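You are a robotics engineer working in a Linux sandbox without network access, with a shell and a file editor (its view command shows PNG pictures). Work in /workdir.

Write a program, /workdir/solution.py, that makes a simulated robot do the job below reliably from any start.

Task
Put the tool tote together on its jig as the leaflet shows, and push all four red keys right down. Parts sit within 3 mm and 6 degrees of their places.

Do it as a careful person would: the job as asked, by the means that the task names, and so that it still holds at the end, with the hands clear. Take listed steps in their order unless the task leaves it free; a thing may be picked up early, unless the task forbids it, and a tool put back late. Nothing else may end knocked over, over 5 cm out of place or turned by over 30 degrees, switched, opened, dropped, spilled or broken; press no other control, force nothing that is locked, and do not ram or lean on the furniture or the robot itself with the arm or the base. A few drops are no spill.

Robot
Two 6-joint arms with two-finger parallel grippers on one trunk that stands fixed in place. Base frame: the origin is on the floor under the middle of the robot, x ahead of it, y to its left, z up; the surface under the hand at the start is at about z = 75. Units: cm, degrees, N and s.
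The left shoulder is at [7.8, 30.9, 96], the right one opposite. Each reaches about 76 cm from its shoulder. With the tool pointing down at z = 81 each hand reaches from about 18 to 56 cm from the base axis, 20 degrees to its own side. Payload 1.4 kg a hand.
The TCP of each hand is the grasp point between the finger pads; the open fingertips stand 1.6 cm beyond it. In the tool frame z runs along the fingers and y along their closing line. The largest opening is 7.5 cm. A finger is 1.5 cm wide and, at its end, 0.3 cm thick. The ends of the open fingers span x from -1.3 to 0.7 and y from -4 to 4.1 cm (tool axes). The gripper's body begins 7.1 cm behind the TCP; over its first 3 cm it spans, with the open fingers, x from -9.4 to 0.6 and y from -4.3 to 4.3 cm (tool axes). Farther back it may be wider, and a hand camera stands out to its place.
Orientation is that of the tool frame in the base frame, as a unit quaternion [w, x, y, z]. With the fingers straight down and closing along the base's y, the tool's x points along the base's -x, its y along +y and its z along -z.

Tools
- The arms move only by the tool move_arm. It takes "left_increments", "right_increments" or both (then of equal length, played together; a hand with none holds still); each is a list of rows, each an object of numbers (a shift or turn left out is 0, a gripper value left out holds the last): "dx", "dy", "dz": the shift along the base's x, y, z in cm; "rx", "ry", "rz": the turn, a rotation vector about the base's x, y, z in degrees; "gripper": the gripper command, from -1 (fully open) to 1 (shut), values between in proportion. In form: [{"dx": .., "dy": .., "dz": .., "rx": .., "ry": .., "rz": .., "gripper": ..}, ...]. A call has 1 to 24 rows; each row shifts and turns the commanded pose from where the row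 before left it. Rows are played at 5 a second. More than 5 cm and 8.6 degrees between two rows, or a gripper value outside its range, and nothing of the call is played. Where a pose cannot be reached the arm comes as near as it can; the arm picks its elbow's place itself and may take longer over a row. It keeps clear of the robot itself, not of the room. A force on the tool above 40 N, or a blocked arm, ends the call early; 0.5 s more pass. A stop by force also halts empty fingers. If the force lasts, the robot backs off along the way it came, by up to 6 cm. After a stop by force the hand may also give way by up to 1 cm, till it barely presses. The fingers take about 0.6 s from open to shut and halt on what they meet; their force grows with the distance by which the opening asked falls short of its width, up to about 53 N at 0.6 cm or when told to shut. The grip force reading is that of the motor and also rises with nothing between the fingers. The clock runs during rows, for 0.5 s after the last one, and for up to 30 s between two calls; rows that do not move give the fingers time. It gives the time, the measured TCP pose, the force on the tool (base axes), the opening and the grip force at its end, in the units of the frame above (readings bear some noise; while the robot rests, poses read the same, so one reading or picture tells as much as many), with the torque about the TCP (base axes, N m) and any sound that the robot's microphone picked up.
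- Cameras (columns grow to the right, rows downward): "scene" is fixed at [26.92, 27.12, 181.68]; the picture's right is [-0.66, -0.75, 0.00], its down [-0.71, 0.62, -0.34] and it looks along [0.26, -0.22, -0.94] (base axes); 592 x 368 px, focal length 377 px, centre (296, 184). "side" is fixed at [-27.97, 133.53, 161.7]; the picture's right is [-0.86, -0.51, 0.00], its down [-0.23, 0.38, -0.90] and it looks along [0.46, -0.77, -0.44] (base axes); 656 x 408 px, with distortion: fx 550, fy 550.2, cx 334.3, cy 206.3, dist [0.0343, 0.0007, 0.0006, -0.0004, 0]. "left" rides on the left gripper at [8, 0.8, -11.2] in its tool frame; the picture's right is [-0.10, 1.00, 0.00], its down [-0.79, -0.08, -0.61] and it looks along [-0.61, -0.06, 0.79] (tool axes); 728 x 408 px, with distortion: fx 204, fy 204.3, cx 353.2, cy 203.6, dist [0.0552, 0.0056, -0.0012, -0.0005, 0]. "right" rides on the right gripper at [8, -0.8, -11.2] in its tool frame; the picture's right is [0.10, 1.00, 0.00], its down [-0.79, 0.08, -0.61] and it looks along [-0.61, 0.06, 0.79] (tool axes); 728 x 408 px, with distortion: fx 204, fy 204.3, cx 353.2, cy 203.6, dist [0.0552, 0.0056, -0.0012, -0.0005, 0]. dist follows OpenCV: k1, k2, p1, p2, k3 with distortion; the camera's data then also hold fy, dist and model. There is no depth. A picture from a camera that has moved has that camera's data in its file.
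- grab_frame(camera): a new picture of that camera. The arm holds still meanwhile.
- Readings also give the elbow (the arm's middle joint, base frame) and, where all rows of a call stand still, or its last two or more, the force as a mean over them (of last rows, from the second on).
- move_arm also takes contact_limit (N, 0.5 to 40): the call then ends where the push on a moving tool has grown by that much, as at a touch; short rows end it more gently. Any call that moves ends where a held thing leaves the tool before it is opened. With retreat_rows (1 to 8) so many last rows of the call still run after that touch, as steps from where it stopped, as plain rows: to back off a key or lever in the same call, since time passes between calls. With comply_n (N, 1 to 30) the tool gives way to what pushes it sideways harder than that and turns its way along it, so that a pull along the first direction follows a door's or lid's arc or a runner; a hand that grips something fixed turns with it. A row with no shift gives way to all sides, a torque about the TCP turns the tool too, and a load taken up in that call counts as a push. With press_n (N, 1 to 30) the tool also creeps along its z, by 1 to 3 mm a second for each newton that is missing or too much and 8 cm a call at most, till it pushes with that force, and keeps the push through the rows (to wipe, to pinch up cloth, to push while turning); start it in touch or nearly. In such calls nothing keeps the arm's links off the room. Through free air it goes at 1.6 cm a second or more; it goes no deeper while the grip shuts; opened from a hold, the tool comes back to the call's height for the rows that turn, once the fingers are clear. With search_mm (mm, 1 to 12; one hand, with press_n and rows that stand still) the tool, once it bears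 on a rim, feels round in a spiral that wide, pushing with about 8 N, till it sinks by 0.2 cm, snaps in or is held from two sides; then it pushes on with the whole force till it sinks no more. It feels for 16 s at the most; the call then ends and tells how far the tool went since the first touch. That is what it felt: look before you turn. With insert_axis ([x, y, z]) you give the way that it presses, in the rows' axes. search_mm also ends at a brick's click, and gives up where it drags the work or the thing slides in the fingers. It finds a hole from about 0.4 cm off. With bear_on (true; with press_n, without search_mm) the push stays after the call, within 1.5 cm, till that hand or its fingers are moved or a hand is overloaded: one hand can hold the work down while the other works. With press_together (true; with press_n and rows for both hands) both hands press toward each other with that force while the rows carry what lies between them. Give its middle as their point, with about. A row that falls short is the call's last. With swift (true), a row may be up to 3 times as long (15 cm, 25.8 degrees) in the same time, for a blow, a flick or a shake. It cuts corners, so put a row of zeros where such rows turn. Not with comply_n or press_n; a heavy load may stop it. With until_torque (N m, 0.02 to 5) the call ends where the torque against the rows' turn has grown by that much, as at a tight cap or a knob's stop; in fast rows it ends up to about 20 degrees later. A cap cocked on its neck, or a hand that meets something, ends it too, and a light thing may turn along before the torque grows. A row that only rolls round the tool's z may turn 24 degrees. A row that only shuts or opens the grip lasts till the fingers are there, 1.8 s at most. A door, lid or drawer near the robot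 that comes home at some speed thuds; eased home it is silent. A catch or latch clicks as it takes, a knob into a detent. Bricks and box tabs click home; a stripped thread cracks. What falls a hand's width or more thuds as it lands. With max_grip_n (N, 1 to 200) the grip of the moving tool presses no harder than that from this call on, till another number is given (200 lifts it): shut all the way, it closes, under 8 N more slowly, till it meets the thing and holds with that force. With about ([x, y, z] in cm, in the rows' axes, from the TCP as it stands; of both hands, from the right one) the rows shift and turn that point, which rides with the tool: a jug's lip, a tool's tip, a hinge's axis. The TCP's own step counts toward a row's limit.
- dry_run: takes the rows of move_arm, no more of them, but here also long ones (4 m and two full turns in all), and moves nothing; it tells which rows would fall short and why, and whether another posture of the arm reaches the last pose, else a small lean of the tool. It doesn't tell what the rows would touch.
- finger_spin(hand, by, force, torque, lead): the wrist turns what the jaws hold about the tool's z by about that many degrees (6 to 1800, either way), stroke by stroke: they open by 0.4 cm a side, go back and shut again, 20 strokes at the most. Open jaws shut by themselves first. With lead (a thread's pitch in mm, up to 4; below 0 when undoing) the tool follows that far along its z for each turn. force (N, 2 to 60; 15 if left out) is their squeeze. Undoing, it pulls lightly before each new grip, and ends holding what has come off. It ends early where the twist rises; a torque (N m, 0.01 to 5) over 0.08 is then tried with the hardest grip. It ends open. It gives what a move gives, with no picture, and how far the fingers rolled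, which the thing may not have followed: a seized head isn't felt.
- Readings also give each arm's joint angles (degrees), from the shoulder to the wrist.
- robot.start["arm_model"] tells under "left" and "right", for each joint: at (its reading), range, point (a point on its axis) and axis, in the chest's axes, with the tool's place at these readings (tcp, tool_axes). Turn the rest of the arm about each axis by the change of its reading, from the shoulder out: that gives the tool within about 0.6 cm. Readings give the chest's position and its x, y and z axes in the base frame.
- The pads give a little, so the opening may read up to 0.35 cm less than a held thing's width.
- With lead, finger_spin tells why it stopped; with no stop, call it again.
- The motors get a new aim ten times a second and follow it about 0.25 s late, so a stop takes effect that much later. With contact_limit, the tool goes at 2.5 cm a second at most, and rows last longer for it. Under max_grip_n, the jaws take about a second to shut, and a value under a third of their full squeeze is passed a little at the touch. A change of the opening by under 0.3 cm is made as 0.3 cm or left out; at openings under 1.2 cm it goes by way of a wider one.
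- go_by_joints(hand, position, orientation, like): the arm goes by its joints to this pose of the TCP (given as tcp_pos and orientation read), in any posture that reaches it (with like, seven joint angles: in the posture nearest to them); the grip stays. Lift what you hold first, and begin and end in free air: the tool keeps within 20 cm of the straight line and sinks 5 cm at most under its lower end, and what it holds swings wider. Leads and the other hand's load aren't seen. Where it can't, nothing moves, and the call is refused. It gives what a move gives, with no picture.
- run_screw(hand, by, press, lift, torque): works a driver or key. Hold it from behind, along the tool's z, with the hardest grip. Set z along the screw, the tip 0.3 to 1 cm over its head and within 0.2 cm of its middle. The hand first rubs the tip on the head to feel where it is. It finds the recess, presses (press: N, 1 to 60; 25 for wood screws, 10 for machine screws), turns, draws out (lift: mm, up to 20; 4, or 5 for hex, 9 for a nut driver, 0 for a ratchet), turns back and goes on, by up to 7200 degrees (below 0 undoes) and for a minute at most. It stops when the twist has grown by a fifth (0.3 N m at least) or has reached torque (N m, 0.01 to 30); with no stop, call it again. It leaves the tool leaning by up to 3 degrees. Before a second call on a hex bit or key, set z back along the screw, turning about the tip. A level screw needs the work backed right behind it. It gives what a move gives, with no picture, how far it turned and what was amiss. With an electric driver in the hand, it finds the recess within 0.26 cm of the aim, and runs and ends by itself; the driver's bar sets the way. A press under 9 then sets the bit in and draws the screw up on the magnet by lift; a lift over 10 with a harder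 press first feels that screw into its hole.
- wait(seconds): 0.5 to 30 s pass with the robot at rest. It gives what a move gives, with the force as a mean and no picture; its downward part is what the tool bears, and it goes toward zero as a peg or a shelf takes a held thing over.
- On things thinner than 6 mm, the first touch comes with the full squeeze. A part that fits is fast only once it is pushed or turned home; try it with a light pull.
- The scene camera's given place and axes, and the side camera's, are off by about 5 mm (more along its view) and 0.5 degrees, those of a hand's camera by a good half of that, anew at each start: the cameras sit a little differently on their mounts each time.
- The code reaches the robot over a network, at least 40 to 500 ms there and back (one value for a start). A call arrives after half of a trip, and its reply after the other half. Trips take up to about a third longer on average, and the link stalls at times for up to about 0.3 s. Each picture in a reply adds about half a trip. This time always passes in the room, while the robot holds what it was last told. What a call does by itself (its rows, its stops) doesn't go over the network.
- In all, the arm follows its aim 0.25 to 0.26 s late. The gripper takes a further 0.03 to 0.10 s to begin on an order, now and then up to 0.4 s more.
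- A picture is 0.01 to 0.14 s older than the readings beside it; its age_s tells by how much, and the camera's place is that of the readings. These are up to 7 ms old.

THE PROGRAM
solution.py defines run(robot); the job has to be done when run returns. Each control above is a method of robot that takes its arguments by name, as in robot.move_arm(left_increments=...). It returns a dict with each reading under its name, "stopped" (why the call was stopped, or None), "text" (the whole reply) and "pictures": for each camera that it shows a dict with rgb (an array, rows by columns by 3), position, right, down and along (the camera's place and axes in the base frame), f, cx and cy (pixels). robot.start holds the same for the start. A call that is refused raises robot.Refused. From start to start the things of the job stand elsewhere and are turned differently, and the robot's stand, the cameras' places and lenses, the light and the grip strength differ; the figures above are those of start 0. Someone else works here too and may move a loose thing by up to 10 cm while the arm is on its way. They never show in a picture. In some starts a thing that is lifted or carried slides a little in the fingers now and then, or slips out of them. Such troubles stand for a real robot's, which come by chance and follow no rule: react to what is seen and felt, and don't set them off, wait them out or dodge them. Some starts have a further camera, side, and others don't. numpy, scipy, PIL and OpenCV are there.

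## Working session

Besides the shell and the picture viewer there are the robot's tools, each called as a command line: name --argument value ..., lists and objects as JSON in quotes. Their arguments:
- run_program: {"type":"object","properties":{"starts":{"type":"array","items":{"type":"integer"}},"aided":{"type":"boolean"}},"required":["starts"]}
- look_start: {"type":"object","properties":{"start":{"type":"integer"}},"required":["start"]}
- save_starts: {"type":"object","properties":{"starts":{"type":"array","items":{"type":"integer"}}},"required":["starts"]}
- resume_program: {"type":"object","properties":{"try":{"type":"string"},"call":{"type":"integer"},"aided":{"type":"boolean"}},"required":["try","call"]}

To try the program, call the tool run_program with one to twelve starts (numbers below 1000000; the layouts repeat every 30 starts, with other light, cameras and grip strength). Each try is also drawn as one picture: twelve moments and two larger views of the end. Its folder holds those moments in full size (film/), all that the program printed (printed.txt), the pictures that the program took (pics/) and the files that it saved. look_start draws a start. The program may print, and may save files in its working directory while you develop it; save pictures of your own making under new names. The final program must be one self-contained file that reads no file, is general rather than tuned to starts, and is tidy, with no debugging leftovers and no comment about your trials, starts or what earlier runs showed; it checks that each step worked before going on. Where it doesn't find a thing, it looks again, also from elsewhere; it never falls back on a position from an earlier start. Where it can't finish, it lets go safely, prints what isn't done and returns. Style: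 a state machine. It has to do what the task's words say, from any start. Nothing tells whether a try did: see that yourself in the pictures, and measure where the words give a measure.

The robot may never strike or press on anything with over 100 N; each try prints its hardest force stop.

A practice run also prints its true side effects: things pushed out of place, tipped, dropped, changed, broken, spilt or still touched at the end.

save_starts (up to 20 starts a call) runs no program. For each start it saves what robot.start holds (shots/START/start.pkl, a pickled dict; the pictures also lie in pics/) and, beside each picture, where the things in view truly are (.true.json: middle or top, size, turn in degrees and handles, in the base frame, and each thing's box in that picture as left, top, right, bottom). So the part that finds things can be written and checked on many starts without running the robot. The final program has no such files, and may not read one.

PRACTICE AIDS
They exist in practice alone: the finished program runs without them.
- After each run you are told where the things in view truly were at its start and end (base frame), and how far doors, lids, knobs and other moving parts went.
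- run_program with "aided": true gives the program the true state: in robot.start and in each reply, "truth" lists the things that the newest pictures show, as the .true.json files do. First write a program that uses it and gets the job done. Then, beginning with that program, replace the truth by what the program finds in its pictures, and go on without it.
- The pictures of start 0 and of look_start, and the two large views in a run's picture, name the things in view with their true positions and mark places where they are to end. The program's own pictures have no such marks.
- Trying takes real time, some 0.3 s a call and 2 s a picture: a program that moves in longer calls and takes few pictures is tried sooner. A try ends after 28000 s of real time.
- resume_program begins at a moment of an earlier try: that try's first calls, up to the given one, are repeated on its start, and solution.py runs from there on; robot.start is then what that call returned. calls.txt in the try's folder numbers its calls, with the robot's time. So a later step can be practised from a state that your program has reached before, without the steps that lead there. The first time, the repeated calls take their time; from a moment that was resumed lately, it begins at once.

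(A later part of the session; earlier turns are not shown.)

```bash
cd /workdir && cat src/10_*.py src/20_*.py src/30_*.py
```

```text
"""Puts the tool tote together on its jig, in the order of the leaflet.

The parts and the jig are modelled as solids. Every picture of a hand camera is matched against
these solids, which tells where the parts are and how far each arm is from its readings.
Lengths are in cm. Poses are 4 x 4 matrices in the jig's frame: the origin lies on the board under
the middle of the tote, x points away from the robot, y to its left and z up.
"""
import functools
import itertools
from typing import NamedTuple

import cv2
import numpy as np
from scipy.spatial import cKDTree
from scipy.spatial.transform import Rotation

DEG = np.pi / 180
X, Y, Z = np.eye(3)


# ---------------------------------------------------------------- rigid motions

def pose(turn=np.eye(3), place=(0, 0, 0)):
    place = np.asarray(place, float)
    out = np.zeros(np.broadcast_shapes(turn.shape[:-2], place.shape[:-1]) + (4, 4))
    out[..., :3, :3], out[..., :3, 3], out[..., 3, 3] = turn, place, 1
    return out


def shift(*place):
    return pose(place=place if len(place) == 3 else place[0])


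def spin(axis, angle):
    """Turn about the x, y or z axis by an angle, or by each of many angles."""
    i, j = {"x": (1, 2), "y": (2, 0), "z": (0, 1)}[axis]
    out = np.tile(np.eye(4), np.shape(angle) + (1, 1))
    out[..., i, i] = out[..., j, j] = np.cos(angle)
    out[..., j, i], out[..., i, j] = np.sin(angle), -np.sin(angle)
    return out


def inverse(frame):
    back = np.swapaxes(frame[..., :3, :3], -1, -2)
    return pose(back, -(back @ frame[..., :3, 3:])[..., 0])


def carry(frame, points):
    """Points given in a frame, or in each of many frames, as seen from outside it."""
    return points @ np.swapaxes(frame[..., :3, :3], -1, -2) + frame[..., None, :3, 3]


def twist(step):
    """The motion that shifts by step[:3] and turns by the rotation vector step[3:]."""
    step = np.asarray(step, float)
    return pose(Rotation.from_rotvec(step[..., 3:]).as_matrix(), step[..., :3])


def apart(frame, reference):
    """Shift and rotation vector, in the outer axes, that take the reference to the frame."""
    turn = Rotation.from_matrix(frame[:3, :3] @ reference[:3, :3].T)
    return np.r_[frame[:3, 3] - reference[:3, 3], turn.as_rotvec()]


def between(start, end, shares):
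    step = np.outer(shares, apart(end, start))
    return pose(twist(step)[:, :3, :3] @ start[:3, :3], start[:3, 3] + step[:, :3])


def adjoint(frame):
    """Turns a small motion in the frame's own axes into one about the outer origin."""
    turn = frame[:3, :3]
    return np.block([[turn, np.cross(frame[:3, 3], turn.T).T], [np.zeros((3, 3)), turn]])


def spread(shifts, turns):
    """Six standard deviations from shifts in cm and turns in degrees."""
    return np.r_[np.ones(3) * shifts, np.ones(3) * turns * DEG]


def tool_at(place, heading, lean, roll=0):
    """A tool that points down and leans its tips toward the heading; the camera trails."""
    return (shift(place) @ spin("z", heading * DEG) @ spin("y", (180 - lean) * DEG)
            @ spin("z", roll * DEG))


# ---------------------------------------------------------------- solids

MIRROR_ONE = ((1, 1), (-1, 1))
MIRROR_BOTH = ((1, 1), (-1, 1), (1, -1), (-1, -1))


def box(x0, x1, y0, y1, z0, z1):
    """A convex solid, as rows of outward normal and distance."""
    limits = np.sort([[x0, x1], [y0, y1], [z0, z1]])
    return np.vstack([np.c_[-np.eye(3), -limits[:, 0]], np.c_[np.eye(3), limits[:, 1]]])


def bevel(solid, plane, start, end, mirrors=((1, 1),)):
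    """Cuts off what lies beyond a line drawn in the plane of two axes."""
    axes = ["xyz".index(axis) for axis in plane]
    middle = corners(solid).mean(0)[axes]
    for mirror in mirrors:
        a, b = np.multiply(start, mirror), np.multiply(end, mirror)
        normal = np.array([b[1] - a[1], a[0] - b[0]]) / np.linalg.norm(b - a)
        normal *= np.sign(normal @ (a - middle))
        face = np.zeros(4)
        face[axes], face[3] = normal, normal @ a
        solid = np.vstack([solid, face])
    return solid


def corners(solid):
    triples = solid[np.array(list(itertools.combinations(range(len(solid)), 3)))]
    triples = triples[np.abs(np.linalg.det(triples[..., :3])) > 1e-6]
    points = np.linalg.solve(triples[..., :3], triples[..., 3:])[..., 0]
    return np.unique(points[(points @ solid[:, :3].T <= solid[:, 3] + 1e-7).all(1)].round(8), axis=0)


def has_volume(solid):
    points = corners(solid)
    return len(points) > 3 and (solid[:, 3] - solid[:, :3] @ points.mean(0)).min() > 1e-3


def carve(solid, holes):
    """The convex pieces that remain of a solid once the holes are taken out of it."""
    pieces = [solid]
    for hole in holes:
        hit = [piece for piece in pieces if has_volume(np.vstack([piece, hole]))]
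        pieces = [piece for piece in pieces if not any(piece is other for other in hit)]
        for piece, k in itertools.product(hit, range(len(hole))):
            rest = np.unique(np.vstack([piece, hole[:k], -hole[k]]), axis=0)
            if has_volume(rest):
                touching = np.abs(corners(rest) @ rest[:, :3].T - rest[:, 3]) < 1e-6
                pieces.append(rest[touching.sum(0) >= 3])
    return pieces


class Shape:
    """A union of convex pieces, with points along its real edges."""

    def __init__(self, pieces, material, pitch=0.25):
        self.material = material
        most = max(map(len, pieces))
        self.faces = np.array([np.resize(piece, (most, 4)) for piece in pieces])
        self.corners = [corners(piece) for piece in pieces]
        self.low, self.high = np.vstack(self.corners).min(0), np.vstack(self.corners).max(0)
        self.points, self.tangents, self.lengths = self.trace_edges(pieces, pitch)
        feet = self.points - (self.points * self.tangents).sum(1, keepdims=True) * self.tangents
        self.lines = np.unique(np.c_[feet, np.abs(self.tangents)].round(3) + 0.0, axis=0, return_inverse=True)[1]
        cells = np.floor(self.points / 0.8)
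        self.outline = self.points[np.unique(cells, axis=0, return_index=True)[1]]

    def trace_edges(self, pieces, pitch):
        rows = []
        for piece, points in zip(pieces, self.corners):
            on_face = np.abs(points @ piece[:, :3].T - piece[:, 3]) < 1e-6
            for i, j in itertools.combinations(range(len(piece)), 2):
                ends = points[on_face[:, i] & on_face[:, j]]
                length = np.linalg.norm(ends[-1] - ends[0]) if len(ends) == 2 else 0
                if length > 0.1:
                    count = max(1, round(length / pitch))
                    tangent = (ends[1] - ends[0]) / length
                    rows += [np.r_[ends[0] + (k + 0.5) * length / count * tangent, tangent,
                                   piece[i, :3], length / count] for k in range(count)]
        points, tangents, normals, lengths = np.split(np.array(rows), [3, 6, 9], axis=1)
        angles = (np.arange(72)[:, None, None] + 0.5) * 5 * DEG
        rings = points + 0.01 * (normals * np.cos(angles) + np.cross(tangents, normals) * np.sin(angles))
        filled = (self.distance(rings.reshape(-1, 3)) < 0).reshape(72, -1).sum(0)
        real = (np.abs(filled - 36) > 1) & (filled < 70)
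        for i, j in sorted(cKDTree(points).query_pairs(0.6 * pitch)):
            in_line = np.linalg.norm(np.cross(points[i] - points[j], tangents[i])) < 1e-4
            if real[i] and in_line and abs(tangents[i] @ tangents[j]) > 0.999:
                real[j] = False
        return points[real], tangents[real], lengths[real, 0]

    def distance(self, points):
        """Below zero inside; outside it never overstates the gap."""
        return np.min([(points @ faces[:, :3].T - faces[:, 3]).max(1) for faces in self.faces], axis=0)

    def cast(self, origins, rays):
        """How far along each ray the shape is met, and the normal of the face there."""
        reach, normals = np.full(len(rays), np.inf), np.zeros((len(rays), 3))
        origins = np.broadcast_to(origins, rays.shape)
        with np.errstate(divide="ignore", invalid="ignore"):
            a, b = (self.low - origins) / rays, (self.high - origins) / rays
            k = np.flatnonzero(np.maximum(np.minimum(a, b).max(1), 0) <= np.maximum(a, b).min(1))
            if not len(k):
                return reach, normals
            flat, size = self.faces.reshape(-1, 4), (len(k), *self.faces.shape[:2])
            rate = (rays[k] @ flat[:, :3].T).reshape(size)
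            meet = (flat[:, 3] - origins[k] @ flat[:, :3].T).reshape(size) / rate
        entries = np.where(rate < 0, meet, -np.inf)
        entry, leave = entries.max(2), np.where(rate >= 0, meet, np.inf).min(2)
        entry[~((entry <= leave) & (entry > 0))] = np.inf
        each, piece = np.arange(len(k)), entry.argmin(1)
        reach[k] = entry[each, piece]
        normals[k] = self.faces[piece, entries[each, piece].argmax(1), :3]
        return reach, normals


# ---------------------------------------------------------------- the kit, the jig and the hand

TABLE_HEIGHT = 75.0
BOARD_THICKNESS = 1.1
FLOOR = 3.8
END_Y, SIDE_X, DIVIDER_Y, KEY_Y, HANDLE_Z = 10.7, 5.0, 3.5, 12.1, 12.2
KEY_NECK = 0.2
RACK, POCKETS = (-10.0, 26.5), (-7.2, -2.4, 2.4, 7.2)


def bottom_shape():
    tenons = bevel(box(-2, 2, -15, 15, 2.4, FLOOR), "xy", (1.78, 15), (2, 14.7), MIRROR_BOTH)
    tenons = bevel(tenons, "yz", (15, 3.6), (14.7, FLOOR), MIRROR_ONE)
    tenons = bevel(tenons, "yz", (15, 2.6), (14.7, 2.4), MIRROR_ONE)
    holes = [box(-0.53, 0.53, 11.3 * s, 12.9 * s, 0, 9) for s in (1, -1)]
    cleats = [box(-4.7, 4.7, 6.15 * s, 7.2 * s, 1.5, 2.4) for s in (1, -1)]
    return Shape(carve(tenons, [box(-9, 9, -10, 10, 0, 9)] + holes)
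                 + [box(-5.5, 5.5, -10, 10, 2.4, FLOOR)] + cleats, "pine")


def end_shape():
    """Stands on its origin, with its grooves toward -y."""
    panel = bevel(box(-6.6, 6.6, -0.7, 0.7, 0, 14.6), "xz", (2.6, 14.6), (6.6, 9), MIRROR_ONE)
    grooves = [box(4.46 * s, 5.54 * s, -2, -0.2, 3.75, 20) for s in (1, -1)]
    holes = [box(-3.6, 3.6, -2, 2, -1, 1), box(-2.05, 2.05, -2, 2, 2.35, 3.85),
             box(-1.15, 1.15, -2, 2, 11.35, 13.05)]
    return Shape(carve(panel, grooves + holes), "cherry")


def side_shape():
    """Stands on its origin, with its grooves toward -y."""
    plank = bevel(box(-10.45, 10.45, -0.5, 0.5, 0, 5), "xz", (10.25, 0), (10.45, 0.3), MIRROR_ONE)
    return Shape(carve(plank, [box(3.06 * s, 3.94 * s, -2, -0.1, -1, 9) for s in (1, -1)]), "pine")


def divider_shape():
    plate = bevel(box(-4.85, 4.85, -0.4, 0.4, 0, 4.8), "xz", (4.65, 0), (4.85, 0.3), MIRROR_ONE)
    return Shape([bevel(plate, "xz", (4.7, 4.8), (4.85, 4.55), MIRROR_ONE)], "pine")


def handle_shape():
    bar = bevel(box(-15, 15, -1.1, 1.1, -0.8, 0.8), "xy", (15, 0.85), (14.55, 1.1), MIRROR_BOTH)
    bar = bevel(bar, "xz", (15, 0.57), (14.55, 0.8), MIRROR_BOTH)
    return Shape(carve(bar, [box(11.3 * s, 12.9 * s, -0.53, 0.53, -2, 2) for s in (1, -1)]), "walnut")


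def key_shape():
    """The head is up and broad along x."""
    shank = box(-0.5, 0.5, -0.69, 0.69, -2.6, KEY_NECK)
    shank = bevel(shank, "xz", (0.2, -2.6), (0.5, -1.4), MIRROR_ONE)
    shank = bevel(shank, "yz", (0.38, -2.6), (0.69, -1.4), MIRROR_ONE)
    head = bevel(box(-1.1, 1.1, -0.7, 0.7, KEY_NECK, 2.6), "yz", (0.44, 2.6), (0.7, 2.34), MIRROR_ONE)
    return Shape([shank, head], "red", pitch=0.15)


def holder_shape(inner, outer, slot, width, height):
    return Shape([box(inner * a, outer * a, slot * b, width * b, 0, height) for a, b in MIRROR_BOTH],
                 "pine")


def jig_shapes():
    """Name, shape and place of everything that is fixed to the board."""
    fences = [box(5.6 * s, 6.6 * s, -4, 4, 0, 3.3) for s in (1, -1)]
    pockets = [box(-0.58, 0.58, y - 0.78, y + 0.78, -1, 9) for y in POCKETS]
    for_end = holder_shape(4.2, 6.2, 0.75, 1.25, 1.4)
    for_side = holder_shape(7.0, 8.2, 0.55, 1.05, 1.0)
    for_divider = holder_shape(2.9, 4.1, 0.45, 0.95, 1.0)
    return [("board", Shape([box(-20, 15, -46, 46, -BOARD_THICKNESS, 0)], "blue", 0.6), (0, 0)),
            ("label", Shape([box(11, 14.1, -10, 10, 0, 0.02)], "white"), (0, 0)),
            ("block", Shape([box(-5.5, 5.5, -6, 6, 0, 2.4)] + fences, "pine"), (0, 0)),
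            ("rack", Shape(carve(box(-1.3, 1.3, -9, 9, 0, 3), pockets), "pine"), RACK),
            ("holder", for_end, (5, 22.2)), ("holder", for_end, (5, -22.2)),
            ("holder", for_side, (0, -30)), ("holder", for_side, (0, -36)),
            ("holder", for_divider, (5, 29)), ("holder", for_divider, (5, 34.5))]


def finger_shape():
    """The finger on the tool's +y side, with its pad at y = 0."""
    tip = bevel(box(-2.72, 0.75, 0, 0.62, -1.48, 1.38), "xz", (-0.8, 1.38), (-2.72, -1.48))
    root = bevel(box(-6, 0.75, 0, 2.65, -6.3, -1.48), "xz", (-2.72, -1.48), (-3.74, -3))
    return Shape([bevel(tip, "yz", (0.24, 1.38), (0.62, -1.48)), bevel(root, "yz", (0.62, -1.48), (1.68, -4))], "black")


def palm_shape():
    return Shape([box(-9.4, 1.0, -4.6, 4.6, -14, -5.0), box(-9.4, 1.0, -6.6, 6.6, -6.6, -4.6)], "black", 2.0)


def wrist_shape():
    """The gripper's motor, and the camera with its strut."""
    return Shape([box(-8, -0.8, -3.6, 3.6, -23, -14), box(1, 10.2, -2.4, 2.4, -14.6, -10.2)], "black", 4.0)


def limb_shape():
    return Shape([box(-4.5, 4.5, -4.5, 4.5, -4, 29)], "black", 8.0)


@functools.lru_cache(maxsize=32)
def hand_points(opening):
    """Points on the fingers, the palm, the motor and the camera, in the tool's frame."""
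    points = []
    for z, far, thickness in ((1.6, -0.4, 0.3), (1.1, -0.75, 0.4), (0.6, -1.1, 0.55), (0, -1.5, 0.7),
                              (-0.8, -2.1, 0.9), (-1.6, -2.8, 1.1), (-2.4, -3.5, 1.35),
                              (-3.2, -4.2, 1.65), (-4, -5.1, 2), (-4.6, -6, 2.3), (-5.1, -7.2, 2.5),
                              (-5.5, -9.4, 2.5), (-6.2, -9.4, 2.5), (-7, -9.4, 2.5)):
        across = np.array([opening / 2, opening / 2 + thickness])
        points += itertools.product(np.linspace(far, 0.8, int(0.8 - far) + 2), np.r_[across, -across], [z])
    for x, y, z in itertools.product(np.linspace(-9.4, 0.6, 9), np.linspace(-4.3, 4.3, 9), (-6.2, -7.6, -9)):
        if z > -7 or abs(y) > 4.2 or abs(x + 4.4) > 4.9:
            points.append((x, y, z))
    for angle, z in itertools.product(np.arange(12) * 30 * DEG, np.arange(-10, -20, -1.5)):
        points.append((2.9 * np.cos(angle) - 4.4, 2.9 * np.sin(angle), z))
    strut = np.linspace((-1.5, 0, -13), (8.5, 0, -12.2), 9)
    camera = np.array(list(itertools.product((-1.4, 0, 1.4), (-2.1, -0.7, 0.7, 2.1), (-2.8, -1.4, 0))))
    return np.vstack([points, strut + Y, strut - Y, carry(shift(8, 0, -11.2) @ spin("y", -37.6 * DEG), camera)])


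# ---------------------------------------------------------------- pictures

# Log red over green, log green over blue, and log brightness of each material.
TONES = dict(blue=(-0.10, 0.0, -0.35), pine=(0.10, 0.27, 0.1), cherry=(0.40, 0.37, -0.35),
             red=(0.62, 0.28, -0.45), walnut=(0.20, 0.20, -0.6), white=(0.02, 0.08, 0.5),
             black=(0.0, 0.04, -1.0))
# Range of hue in degrees, and range of saturation.
COLOURS = dict(red=(8, 34, 0.36, 2), cherry=(35, 54, 0.39, 0.9), walnut=(33, 57, 0.12, 0.39),
               pine=(57, 90, 0.15, 0.7))
TO_TONE = np.array([[1, 0, 1 / 3], [-1, 1, 1 / 3], [0, -1, 1 / 3]], np.float32)
TONE_WEIGHTS = np.array([2.0, 2.0, 1.0])


def sample(image, pixels):
    flat = pixels.reshape(-1, 2).astype(np.float32)
    grid = np.resize(flat, (len(flat) // 1024 + 1, 1024, 2))
    values = cv2.remap(image, grid[..., 0], grid[..., 1], cv2.INTER_LINEAR, borderMode=cv2.BORDER_REPLICATE)
    return values.reshape(-1, *image.shape[2:])[:len(flat)].reshape(pixels.shape[:-1] + image.shape[2:])


def cast(solids, origin, rays):
    """Distance to the first of the (shape, pose) solids on each ray, its index and its normal."""
    reach, which, normals = np.full(len(rays), np.inf), np.full(len(rays), -1), np.zeros((len(rays), 3))
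    for i, (shape, frame) in enumerate(solids):
        turn = frame[:3, :3]
        met, faces = shape.cast((origin - frame[:3, 3]) @ turn, rays @ turn)
        nearer = met < reach
        reach[nearer], which[nearer], normals[nearer] = met[nearer], i, faces[nearer] @ turn.T
    return reach, which, normals


class View:
    """One picture with its lens and the pose of its camera."""

    def __init__(self, picture):
        self.smooth = cv2.GaussianBlur(picture["rgb"].astype(np.float32) + 12, (0, 0), 0.6)
        self.tone = np.log(self.smooth) @ TO_TONE
        self.size = np.array(self.smooth.shape[1::-1])
        self.focal = np.array([picture["f"], picture.get("fy", picture["f"])])
        self.centre = np.array([picture["cx"], picture["cy"]]) - 0.5
        self.tint = np.zeros(2)
        self.lens = picture.get("dist", (0, 0, 0, 0, 0))
        axes = np.array([picture["right"], picture["down"], picture["along"]]).T
        self.pose = pose(Rotation.from_matrix(axes).as_matrix(), picture["position"])

    def distort(self, flat):
        k1, k2, p1, p2, k3 = self.lens
        a, b = flat[..., 0], flat[..., 1]
        r = a * a + b * b
        gain = 1 + r * (k1 + r * (k2 + r * k3))
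        return np.stack([a * gain + 2 * p1 * a * b + p2 * (r + 2 * a * a),
                         b * gain + 2 * p2 * a * b + p1 * (r + 2 * b * b)], -1)

    def project(self, points, camera=None):
        """Pixels of points; what lies behind the camera falls far outside the picture."""
        local = carry(inverse(self.pose if camera is None else camera), points)
        flat = np.where(local[..., 2:] > 0.5, local[..., :2] / np.maximum(local[..., 2:], 0.5), 9)
        return self.distort(np.clip(flat, -9, 9)) * self.focal + self.centre

    def rays(self, pixels):
        wanted = (pixels - self.centre) / self.focal
        flat = wanted.copy()
        for _ in range(12):
            flat += 0.7 * (wanted - self.distort(flat))
        rays = np.c_[flat, np.ones(len(flat))] @ self.pose[:3, :3].T
        return rays / np.linalg.norm(rays, axis=1, keepdims=True)

    def contains(self, pixels):
        return ((pixels > 2) & (pixels < self.size - 3)).all(-1)

    def grid(self, stride):
        return np.stack(np.meshgrid(*[np.arange(0.0, n, stride) for n in self.size]), -1)

    def looks_like(self, material):
        first, second = (self.tone[..., k] - self.tint[k] for k in (0, 1))
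        hue, saturation = np.arctan2(second, first) / DEG, np.hypot(first, second)
        hue_from, hue_to, palest, deepest = COLOURS[material]
        return (hue > hue_from) & (hue < hue_to) & (saturation > palest) & (saturation < deepest)

    def gradient(self, points, normals):
        """Pixels that each point's image moves along its normal per cm that the point moves."""
        moved = self.project(points + 0.01 * np.eye(3)[:, None]) - self.project(points)
        return 100 * (moved * normals).sum(2).T

    def edges(self, solids, wanted):
        """Visible edge points, about 3 pixels apart: solid, index, place, pixel and normal."""
        found = []
        for i in wanted:
            shape, frame = solids[i]
            points = carry(frame, shape.points)
            pixels = self.project(points)
            along = 100 * (self.project(carry(frame, shape.points + 0.01 * shape.tangents)) - pixels)
            scale = np.linalg.norm(along, axis=1)
            share = np.minimum(scale * shape.lengths / 3, 1) * self.contains(pixels)
            k = np.flatnonzero(np.diff(np.floor(np.cumsum(share)), prepend=0) > 0)
            found.append((np.full(len(k), i), k, points[k], pixels[k], along[k, ::-1] * (-1, 1) / scale[k, None]))
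        found = [np.concatenate(column) for column in zip(*found)]
        sight = found[2] - self.pose[:3, 3]
        far = np.linalg.norm(sight, axis=1)
        clear = cast(solids, self.pose[:3, 3], sight / far[:, None])[0] > far - 0.03
        return [column[clear] for column in found]

    def expected_step(self, solids, pixels, normals):
        """The model's change of tone across each edge; whether it knows both sides, and
        1 or -1 where the edge leads off or onto the black hand."""
        both = np.vstack([pixels - 1.2 * normals, pixels + 1.2 * normals])
        _, which, faces = cast(solids, self.pose[:3, 3], self.rays(both))
        tones = np.array([TONES[shape.material] for shape, _ in solids])[which]
        black = ((which >= 0) & (tones[:, 2] == TONES["black"][2])).reshape(2, -1)
        tones[:, 2] += 0.45 * (faces[:, 2] - 1)
        tones, known = tones.reshape(2, -1, 3), (which >= 0).reshape(2, -1).all(0)
        return (tones[1] - tones[0]) * TONE_WEIGHTS, known, black[0] * 1 - black[1]

    def find_edges(self, solids, pixels, normals, reach, blind):
        """Offsets and strengths of the three likeliest real edges along each normal."""
        per_pixel = 1 if reach > 6 else 2
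        offsets = np.arange(-(reach + 1) * per_pixel, (reach + 1) * per_pixel + 1) / per_pixel
        line = pixels[:, None] + offsets[:, None] * normals[:, None]
        aside = 1.5 * normals[:, None, ::-1] * (1, -1)
        profile = sum(sample(self.smooth, line + k * aside) for k in (-1, 0, 1)) / 3
        inner, span = slice(per_pixel, -per_pixel), 2 * per_pixel
        level = cv2.GaussianBlur(profile, (0, 1), 3 * per_pixel)[:, inner]
        step = (profile[:, span:] - profile[:, :-span]) / level @ TO_TONE * TONE_WEIGHTS
        expected, known, lighter = self.expected_step(solids, pixels, normals)
        hue = np.linalg.norm(expected[:, :2], axis=1)
        agreeing = np.maximum(np.einsum("nsk,nk->ns", step[..., :2], expected[:, :2] / (hue[:, None] + 1e-6)), 0)
        coloured = np.minimum(np.hypot(agreeing, step[..., 2]), 2.5 * agreeing)
        shaded = np.where(np.abs(expected[:, 2:]) > 0.25, step[..., 2] * np.sign(expected[:, 2:]), np.abs(step[..., 2]))
        shaded = np.maximum(shaded - 0.5 * np.linalg.norm(step[..., :2], axis=2), 0)
        score = np.where(known[:, None], np.where(hue[:, None] > 0.15, coloured, shaded), np.linalg.norm(step, axis=2))
        score = np.where(lighter[:, None], np.maximum(step[..., 2] * lighter[:, None], 0), score)
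        score *= (sample(blind, line[:, inner]) < 0.01) | (sample(blind, pixels) > 1.5)[:, None]
        a, b, c = score[:, :-2], score[:, 1:-1], score[:, 2:]
        peak = (b > a) & (b >= c) & (b > 0.05) & (a > 0) & (c > 0)
        places = offsets[inner][1:-1] + peak * 0.5 * (a - c) / np.minimum(a - 2 * b + c, -1e-9) / per_pixel
        best = np.argsort(-b * peak, axis=1)[:, :3]
        plain = ~known | (hue > 0.15) | (np.abs(expected[:, 2]) > 0.25)
        return np.take_along_axis(places, best, 1), np.take_along_axis(b * peak, best, 1), plain

    def blind_spot(self, solids):
        """2 where the given solids cover the picture, 1 in a rim around that, else 0."""
        cover = np.zeros(self.size[::-1], np.uint8)
        for shape, frame in solids:
            for points in shape.corners:
                pairs = (points[:, None] + points).reshape(-1, 3) / 2
                pixels = self.project(carry(frame, pairs))
                pixels = pixels[(np.abs(pixels) < 2000).all(1)]
                if len(pixels) > 2:
                    cv2.fillConvexPoly(cover, cv2.convexHull(pixels.round().astype(np.int32)), 1)
        kernel = np.ones((5, 5), np.uint8)
        return (cv2.dilate(cover, kernel) + cv2.erode(cover, kernel)).astype(np.float32)
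```

```bash
cd /workdir && cat src/40_*.py src/45_*.py
```

```text
# ---------------------------------------------------------------- one arm

OPEN = 7.5
JOINT_AXES = "zyyyxz"
FRICTION_LAG = np.array([0.12, 0.22, 0.22, 0.2, 0.2, 0.2]) * DEG
STIFFNESS = np.array([80, 80, 80, 10, 10, 10]) * 100.0
LIMIT_MARGIN = 4 * DEG
LEAST_BEND = 15 * DEG


class Setback(Exception):
    """A step did not go as planned."""


def eased(count):
    shares = np.arange(1, count + 1) / count
    return shares * shares * (3 - 2 * shares)


def rows_for(frames, pace):
    """Rows needed for a path, at about so many cm (and twice as many degrees) a row."""
    steps = np.array([apart(b, a) for a, b in zip(frames, frames[1:])])
    effort = np.maximum(np.linalg.norm(steps[:, :3], axis=1), np.linalg.norm(steps[:, 3:], axis=1) / DEG / 2)
    return int(effort.max() * len(steps) / pace) + 1


class Arm:
    """Kinematics, the errors of the readings as far as they are known, and motion."""

    # Base, fingers and camera mount; then per joint its offset, sag, play and passing error.
    DOUBT = np.r_[spread((1.5, 1.5, 0.8), 1.2), spread(0.3, 1.5), spread(0.3, 0.35),
                  np.repeat((1.0, 0.6, 0.08, 0.1), 6) * DEG]

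    def __init__(self, robot, name, base, first):
        self.robot, self.name, self.base = robot, name, base
        self.block = np.arange(first, first + len(self.DOUBT))
        self.sign = 1 if name == "left" else -1
        self.held, self.width = None, 0.0
        self.fingers, self.errors = np.eye(4), np.zeros((4, 6))
        self.side, self.bias = np.zeros(6), np.zeros(6)
        self.travelled, self.tint = 0.0, np.zeros(2)
        self.measure_links(robot.start)
        self.take(robot.start)
        self.aim = self.angles.copy()
        self.mount = inverse(self.reading) @ View(robot.start["pictures"][name]).pose

    def read_pose(self, reply):
        turn = Rotation.from_quat(reply[self.name + "_orientation"], scalar_first=True)
        return pose(turn.as_matrix(), reply[self.name + "_tcp_pos"])

    def measure_links(self, start):
        model, used = start["arm_model"][self.name], [0, 1, 3, 4, 5, 6]
        points = np.array(model["point"])[used] + start["chest position"]
        axes, tool = np.array(model["axis"])[used], self.read_pose(start)
        along = np.linalg.lstsq(np.c_[axes[4], -axes[5]], points[5] - points[4], rcond=None)[0]
        wrist = points[5] + along[1] * axes[5]
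        self.wrist = carry(inverse(tool), wrist[None])[0]
        lengths = np.linalg.norm(np.diff([*points[1:4], wrist], axis=0), axis=1)
        self.links = np.array([points[0], (np.hypot(*(points[1] - points[0])[:2]), 0, (points[1] - points[0])[2]),
                               *np.outer(lengths, Z), (0, 0, 0)])
        angles = self.solve(tool)
        senses = np.sign((self.joint_lines(angles)[1] * axes).sum(1))
        room = (np.array(model["range"])[used] - np.array(model["at"])[used, None]) * DEG
        self.lowest, self.highest = np.sort(angles[:, None] + senses[:, None] * room).T
        self.lowest, self.highest = self.lowest + LIMIT_MARGIN, self.highest - LIMIT_MARGIN
        self.lowest[2] = LEAST_BEND

    def chain(self, angles):
        frames = [np.eye(4)]
        for k, (link, axis) in enumerate(zip(self.links, JOINT_AXES)):
            frames.append(frames[-1] @ shift(link) @ spin(axis, angles[..., k]))
        return np.stack(frames[1:], -3)

    def flange(self, angles):
        return self.chain(angles)[..., 5, :, :] @ shift(-self.wrist)

    def joint_lines(self, angles):
        frames = self.chain(angles)
        axes = [frames[..., k, :3, "xyz".index(axis)] for k, axis in enumerate(JOINT_AXES)]
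        return frames[..., :3, 3], np.stack(axes, -2)

    def solve(self, tool):
        """Joint angles for tool poses in the base frame; out of reach the elbow is straight."""
        turn = tool[..., :3, :3]
        wrist = tool[..., :3, 3] + turn @ self.wrist - self.links[0]
        upper, fore, hand = self.links[2:5, 2]
        swing = np.arctan2(wrist[..., 1], wrist[..., 0])
        turn = spin("z", -swing)[..., :3, :3] @ turn
        pitch = np.pi - np.arctan2(turn[..., 0, 2], -turn[..., 2, 2])
        rest = spin("y", -pitch)[..., :3, :3] @ turn
        out = np.hypot(wrist[..., 0], wrist[..., 1]) - hand * np.sin(pitch) - self.links[1, 0]
        up = wrist[..., 2] - hand * np.cos(pitch) - self.links[1, 2]
        bend = np.arccos(np.clip((out ** 2 + up ** 2 - upper ** 2 - fore ** 2) / (2 * upper * fore), -1, 1))
        lift = np.arctan2(out, up) - np.arctan2(fore * np.sin(bend), upper + fore * np.cos(bend))
        return np.stack([swing, lift, bend, pitch - lift - bend, np.arctan2(-rest[..., 1, 2], rest[..., 2, 2]),
                         np.arctan2(-rest[..., 0, 1], rest[..., 0, 0])], -1)

    def error_terms(self, angles, side):
        """What each kind of joint error is multiplied by in this posture."""
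        points, axes = self.joint_lines(angles)
        masses = np.concatenate([points[..., 2:5, :], carry(self.flange(angles), np.array([[-3, 0, -9]]))], -2)
        weights = np.array([1.0, 0.9, 0.5, 0.8]) * (np.arange(6)[:, None] < np.array([2, 3, 4, 6]))
        levers = (weights[..., None] * (masses[..., None, :, :] - points[..., None, :])).sum(-2)
        load = (np.cross(Z, levers) * axes).sum(-1) / (1, 50, 50, 10, 10, 10)
        return np.stack(np.broadcast_arrays(1.0, load, -side, 1.0), -2)

    def error(self, angles, side):
        return (self.error_terms(angles, side) * self.errors).sum(-2)

    def place(self, angles):
        """Where the fingers truly are at these readings."""
        return self.base @ self.flange(angles + self.error(angles, self.side)) @ self.fingers

    def angles_for(self, tool):
        true = self.solve(inverse(self.base) @ tool @ inverse(self.fingers))
        return true - self.error(true - self.error(true, self.side), self.side)

    def room(self, angles):
        """How far the tightest joint stays inside its limits, in degrees."""
        return np.minimum(angles - self.lowest, self.highest - angles).min(-1) / DEG

    def refresh(self):
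        self.pose = self.place(self.angles)

    @property
    def camera(self):
        return self.pose @ self.mount

    def link(self, size, camera=False):
        """How the fingers, or the camera, move with each of the unknowns."""
        points, axes = self.joint_lines(self.angles + self.error(self.angles, self.side))
        joints = adjoint(self.base) @ np.c_[np.cross(points, axes), axes].T
        out = np.zeros((6, size))
        out[:, self.block] = np.hstack([np.eye(6), adjoint(self.pose), adjoint(self.camera) * camera,
                                        *(joints * term for term in self.error_terms(self.angles, self.side))])
        return out

    def correct(self, step):
        step = step[self.block].reshape(-1, 6)
        self.base = twist(step[0]) @ self.base
        self.fingers, self.mount = self.fingers @ twist(step[1]), self.mount @ twist(step[2])
        self.errors = self.errors + step[3:]
        self.refresh()

    def take(self, reply):
        self.reading = self.read_pose(reply)
        self.angles = self.solve(self.reading)
        self.opening = reply[self.name + "_width"]
        self.force = np.array(reply[self.name + "_force"])
        self.refresh()

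    def play(self, rows):
        """Returns why not all the rows were played, if so."""
        for first in range(0, len(rows), 24):
            reply = self.robot.move_arm(**{self.name + "_increments": rows[first:first + 24]})
            self.take(reply)
            if reply["stopped"] or "out of reach" in reply["text"]:
                return reply["stopped"] or "out of reach"
        return None

    def give(self, angles, force, spot):
        """How far the soft joints give when the hand exerts a force at a spot in the tool's frame."""
        points, axes = self.joint_lines(angles)
        levers = carry(self.flange(angles), np.array([spot])) - points
        return np.cross(axes, levers) @ (force @ self.base[:3, :3]) / STIFFNESS

    def follow(self, path, touching=False, opening=None, lead=0.0):
        """Runs through joint angles, one a row, making up for the friction and play of the joints."""
        sides, side = [], self.side
        for step in np.diff([self.angles, *path], axis=0):
            side = np.clip(side + step / (0.12 * DEG), -1, 1)
            sides.append(side)
        if self.held:
            middle = carry(self.held.local, self.held.shape.outline).mean(0)
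            lead = lead + self.give(path, KINDS[self.held.name].weight * Z, middle)
        aims = path + lead + self.bias + FRICTION_LAG * sides + self.errors[2] * (sides - self.side)
        frames = self.flange(np.vstack([self.aim, aims]))
        rows = []
        for start, end in zip(frames, frames[1:]):
            step = apart(end, start) / spread(1, 1)
            count = int(max(np.linalg.norm(step[:3]) / 4.8, np.linalg.norm(step[3:]) / 8.4)) + 1
            rows += [dict(zip(("dx", "dy", "dz", "rx", "ry", "rz"), (step / count).tolist())) for _ in range(count)]
        if opening is not None:
            rows[0]["gripper"] = 1 - 2 * opening / OPEN
        self.travelled += np.abs(aims[-1] - self.aim).max()
        self.aim, self.side = aims[-1], side
        reason = self.play(rows)
        if reason:
            self.aim = self.angles.copy()
            raise Setback(f"the {self.name} arm was stopped: {reason}")
        if not touching:
            lag = (aims - lead)[-1] - self.angles - FRICTION_LAG * self.side
            self.bias = self.bias + 0.6 * (lag - self.bias)

    def sweep(self, path, pace=2.6, opening=None):
        """Runs smoothly along evenly spaced joint angles."""
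        steps = eased(rows_for(self.flange(path), pace)) * (len(path) - 1)
        self.follow(np.transpose([np.interp(steps, range(len(path)), joint) for joint in path.T]), opening=opening)

    def slide(self, goal, pace=1.2, touching=False):
        """Moves the fingers along a straight line."""
        count = rows_for([self.pose, goal], pace)
        path = self.angles_for(between(self.pose, goal, eased(count)))
        if self.room(path[-1]) < -3:
            raise Setback(f"the {self.name} arm cannot reach that far")
        self.follow(path, touching)

    def miss(self, goal, spot=(0, 0, 0)):
        """How far a spot in the tool's frame is from where the goal would put it, and the turn left."""
        return apart(goal @ shift(spot), self.pose @ shift(spot))

    def settle(self, goal, shifts, turns=0.6, spot=(0, 0, 0), tries=5):
        """Corrects the pose until it is within the tolerances; returns whether it is."""
        for _ in range(tries):
            if (np.abs(self.miss(goal, spot)) < spread(shifts, turns)).all():
                return True
            self.slide(goal)
        return (np.abs(self.miss(goal, spot)) < spread(shifts, turns)).all()

    def parked(self):
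        return np.array([45 * self.sign, 0, 78, 92, 0, 25 * self.sign]) * DEG

    def grip(self, opening):
        self.play([{"gripper": 1 - 2 * opening / OPEN}])


# ---------------------------------------------------------------- what the leaflet asks for

CONTACT = shift(0.15, 0, 1.0)
SAME, HALF_TURN, QUARTER_TURN = np.eye(4), spin("z", np.pi), spin("z", np.pi / 2)
OVERTURN = spin("x", np.pi)


def hold_at(spot, heading, lean, roll=0):
    """The tool whose pads meet at a spot."""
    return tool_at(spot, heading, lean, roll) @ inverse(CONTACT)


def lying(height, axis="x", angle=0):
    return shift(0, 0, height) @ spin(axis, angle * DEG)


def holds_from_above(rest, spots, headings, leans=(0, 15, 30)):
    """Holds on a part that lies on the board, with the fingertips just clear of the board."""
    return tuple(inverse(rest) @ hold_at((*spot, 0.2 + 0.6 * (np.cos(lean * DEG) + np.sin(lean * DEG))), heading, lean)
                 for spot in spots for lean in leans for heading in headings)


def gripped_axis(hold):
    return np.abs(hold[:3, 1]).argmax()


class Kind(NamedTuple):
    """Weight, the turns that leave such a part the same, the ways in which it can lie on the board
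    with the likeliest first, and holds that serve to move it about."""
    weight: float
    turns: tuple
    rests: tuple
    lifts: tuple = ()


KEY_FLAT, KEY_ON_EDGE = lying(0.7, "x", 90), lying(1.1, "y", 90)
KINDS = dict(
    end=Kind(1.2, (SAME,), (lying(0.7, "x", 90), lying(0.7, "x", -90), SAME)),
    side=Kind(0.5, (SAME,), (lying(0.5, "x", 90), lying(0.5, "x", -90), SAME)),
    divider=Kind(0.2, (SAME, HALF_TURN), (lying(0.4, "x", 90), SAME)),
    handle=Kind(0.6, (SAME, HALF_TURN, OVERTURN, OVERTURN @ HALF_TURN), (lying(0.8), lying(1.1, "x", 90)),
                holds_from_above(lying(0.8), [(0, 0), (-4, 0), (-8, 0)], (0, 180))
                + holds_from_above(lying(0.4, "x", 90), [(0, 0), (-4, 0)], (0, 180))),
    key=Kind(0.05, (SAME, HALF_TURN), (KEY_FLAT, KEY_ON_EDGE),
             holds_from_above(KEY_FLAT, [(0, -1.3)], (90, -90), (0, 15, 30, 45))
             + holds_from_above(lying(0.4, "y", 90), [(1.3, 0)], (0, 180))
             + holds_from_above(KEY_FLAT, [(0, 0)], (0, 180)) + holds_from_above(KEY_ON_EDGE, [(0, 0)], (90, -90))
             + holds_from_above(KEY_FLAT, [(0, -2.1), (0, -0.7)], (90, -90))))


class Slot:
    """The place of one part in the tote: which hand fits it, by what way and with which holds,
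    and the spots of the parts already there that take it."""

    def __init__(self, label, kind, sign, goal, way, tools, hosts):
        self.label, self.kind, self.sign, self.nominal, self.hosts = label, kind, sign, goal, hosts
        self.offsets = np.array(way, float)
        self.holds = [inverse(goal) @ tool for tool in tools]
        self.part, self.setbacks = None, 0

    @property
    def goal(self):
        """Where the part belongs, given where its hosts truly are."""
        spots = np.array([spot for _, spot in self.hosts], float)
        moves = np.array([carry(host.part.pose @ inverse(host.nominal), spot[None])[0] - spot
                          for (host, _), spot in zip(self.hosts, spots)])
        span = spots[-1] - spots[0]
        turn = np.cross(span, moves[-1] - moves[0]) / (span @ span + 1e-9)
        step = np.r_[moves.mean(0) * (1, 1, self.kind in ("key", "handle")), turn * (self.kind == "handle", 0, 1)]
        return shift(spots.mean(0)) @ twist(step) @ shift(-spots.mean(0)) @ self.nominal

    @property
    def way(self):
        return shift(self.offsets) @ self.goal


def leaflet():
    """The slots in the order of the leaflet; sign is 1 for the left hand and -1 for the right."""
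    names = {1: "left", -1: "right"}
    bottom = Slot("bottom", "bottom", 1, SAME, [], [], [])

    def end(s):
        return Slot(f"{names[s]} end", "end", s, shift(0, s * END_Y, 0) @ (SAME if s > 0 else HALF_TURN),
                    [(0, 5.6 * s, 2.4), (0, 5.4 * s, 0), (0, 0, 0)],
                    [hold_at((-0.8, s * END_Y, 9), 0, lean) for lean in (35, 45, 25)], [(bottom, (0, 14 * s, 3))])

    def key(s, host, level):
        return Slot(f"{names[s]} key of the {host.label}", "key", s, shift(0, s * KEY_Y, level - KEY_NECK),
                    [(0, 0.4 * s, 4.2), (0, 0, 0)],
                    [hold_at((0, s * (KEY_Y + 0.3), level + 1.3), -90 * s, lean, 180) for lean in (45, 40, 50)],
                    [(host, (0, s * KEY_Y, level))])

    def side(name, s, leans):
        return Slot(f"{name} side", "side", -1, shift(s * SIDE_X, 0, FLOOR) @ spin("z", -s * np.pi / 2),
                    [(0, 0, 9.2), (0, 0, 4), (0, 0, 0)], [hold_at((s * SIDE_X, 0, FLOOR + 3.7), 90, lean) for lean in leans],
                    [(host, (s * SIDE_X, 10.5 * host.sign, 10)) for host in ends])

    def divider(s):
        return Slot(f"{names[s]} divider", "divider", 1, shift(0, s * DIVIDER_Y, FLOOR), [(0, 0, 6), (0, 0, 0)],
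                    [hold_at((x, s * DIVIDER_Y, FLOOR + z), 0, lean)
                     for x, z, lean in ((0, 3.6, 40), (0, 3.6, 48), (-1.2, 3.9, 55), (-2, 4.0, 55))],
                    [(host, (0.98 * host.nominal[0, 3], s * DIVIDER_Y, 8.8)) for host in sides])

    ends = [end(1), end(-1)]
    sides = [side("far", 1, (60, 58)), side("near", -1, (30, 40, 50))]
    handle = Slot("handle", "handle", 1, shift(0, 0, HANDLE_Z) @ QUARTER_TURN, [(0, 27.6, 0), (0, 11, 0)],
                  [hold_at((0, 2.2, HANDLE_Z + 0.2), -90, lean) for lean in (30, 22, 38)],
                  [(host, (0, END_Y * host.sign, HANDLE_Z)) for host in ends])
    return [bottom, *ends, key(1, bottom, FLOOR), key(-1, bottom, FLOOR), *sides, divider(-1), divider(1),
            handle, key(1, handle, HANDLE_Z + 0.8), key(-1, handle, HANDLE_Z + 0.8)]
```

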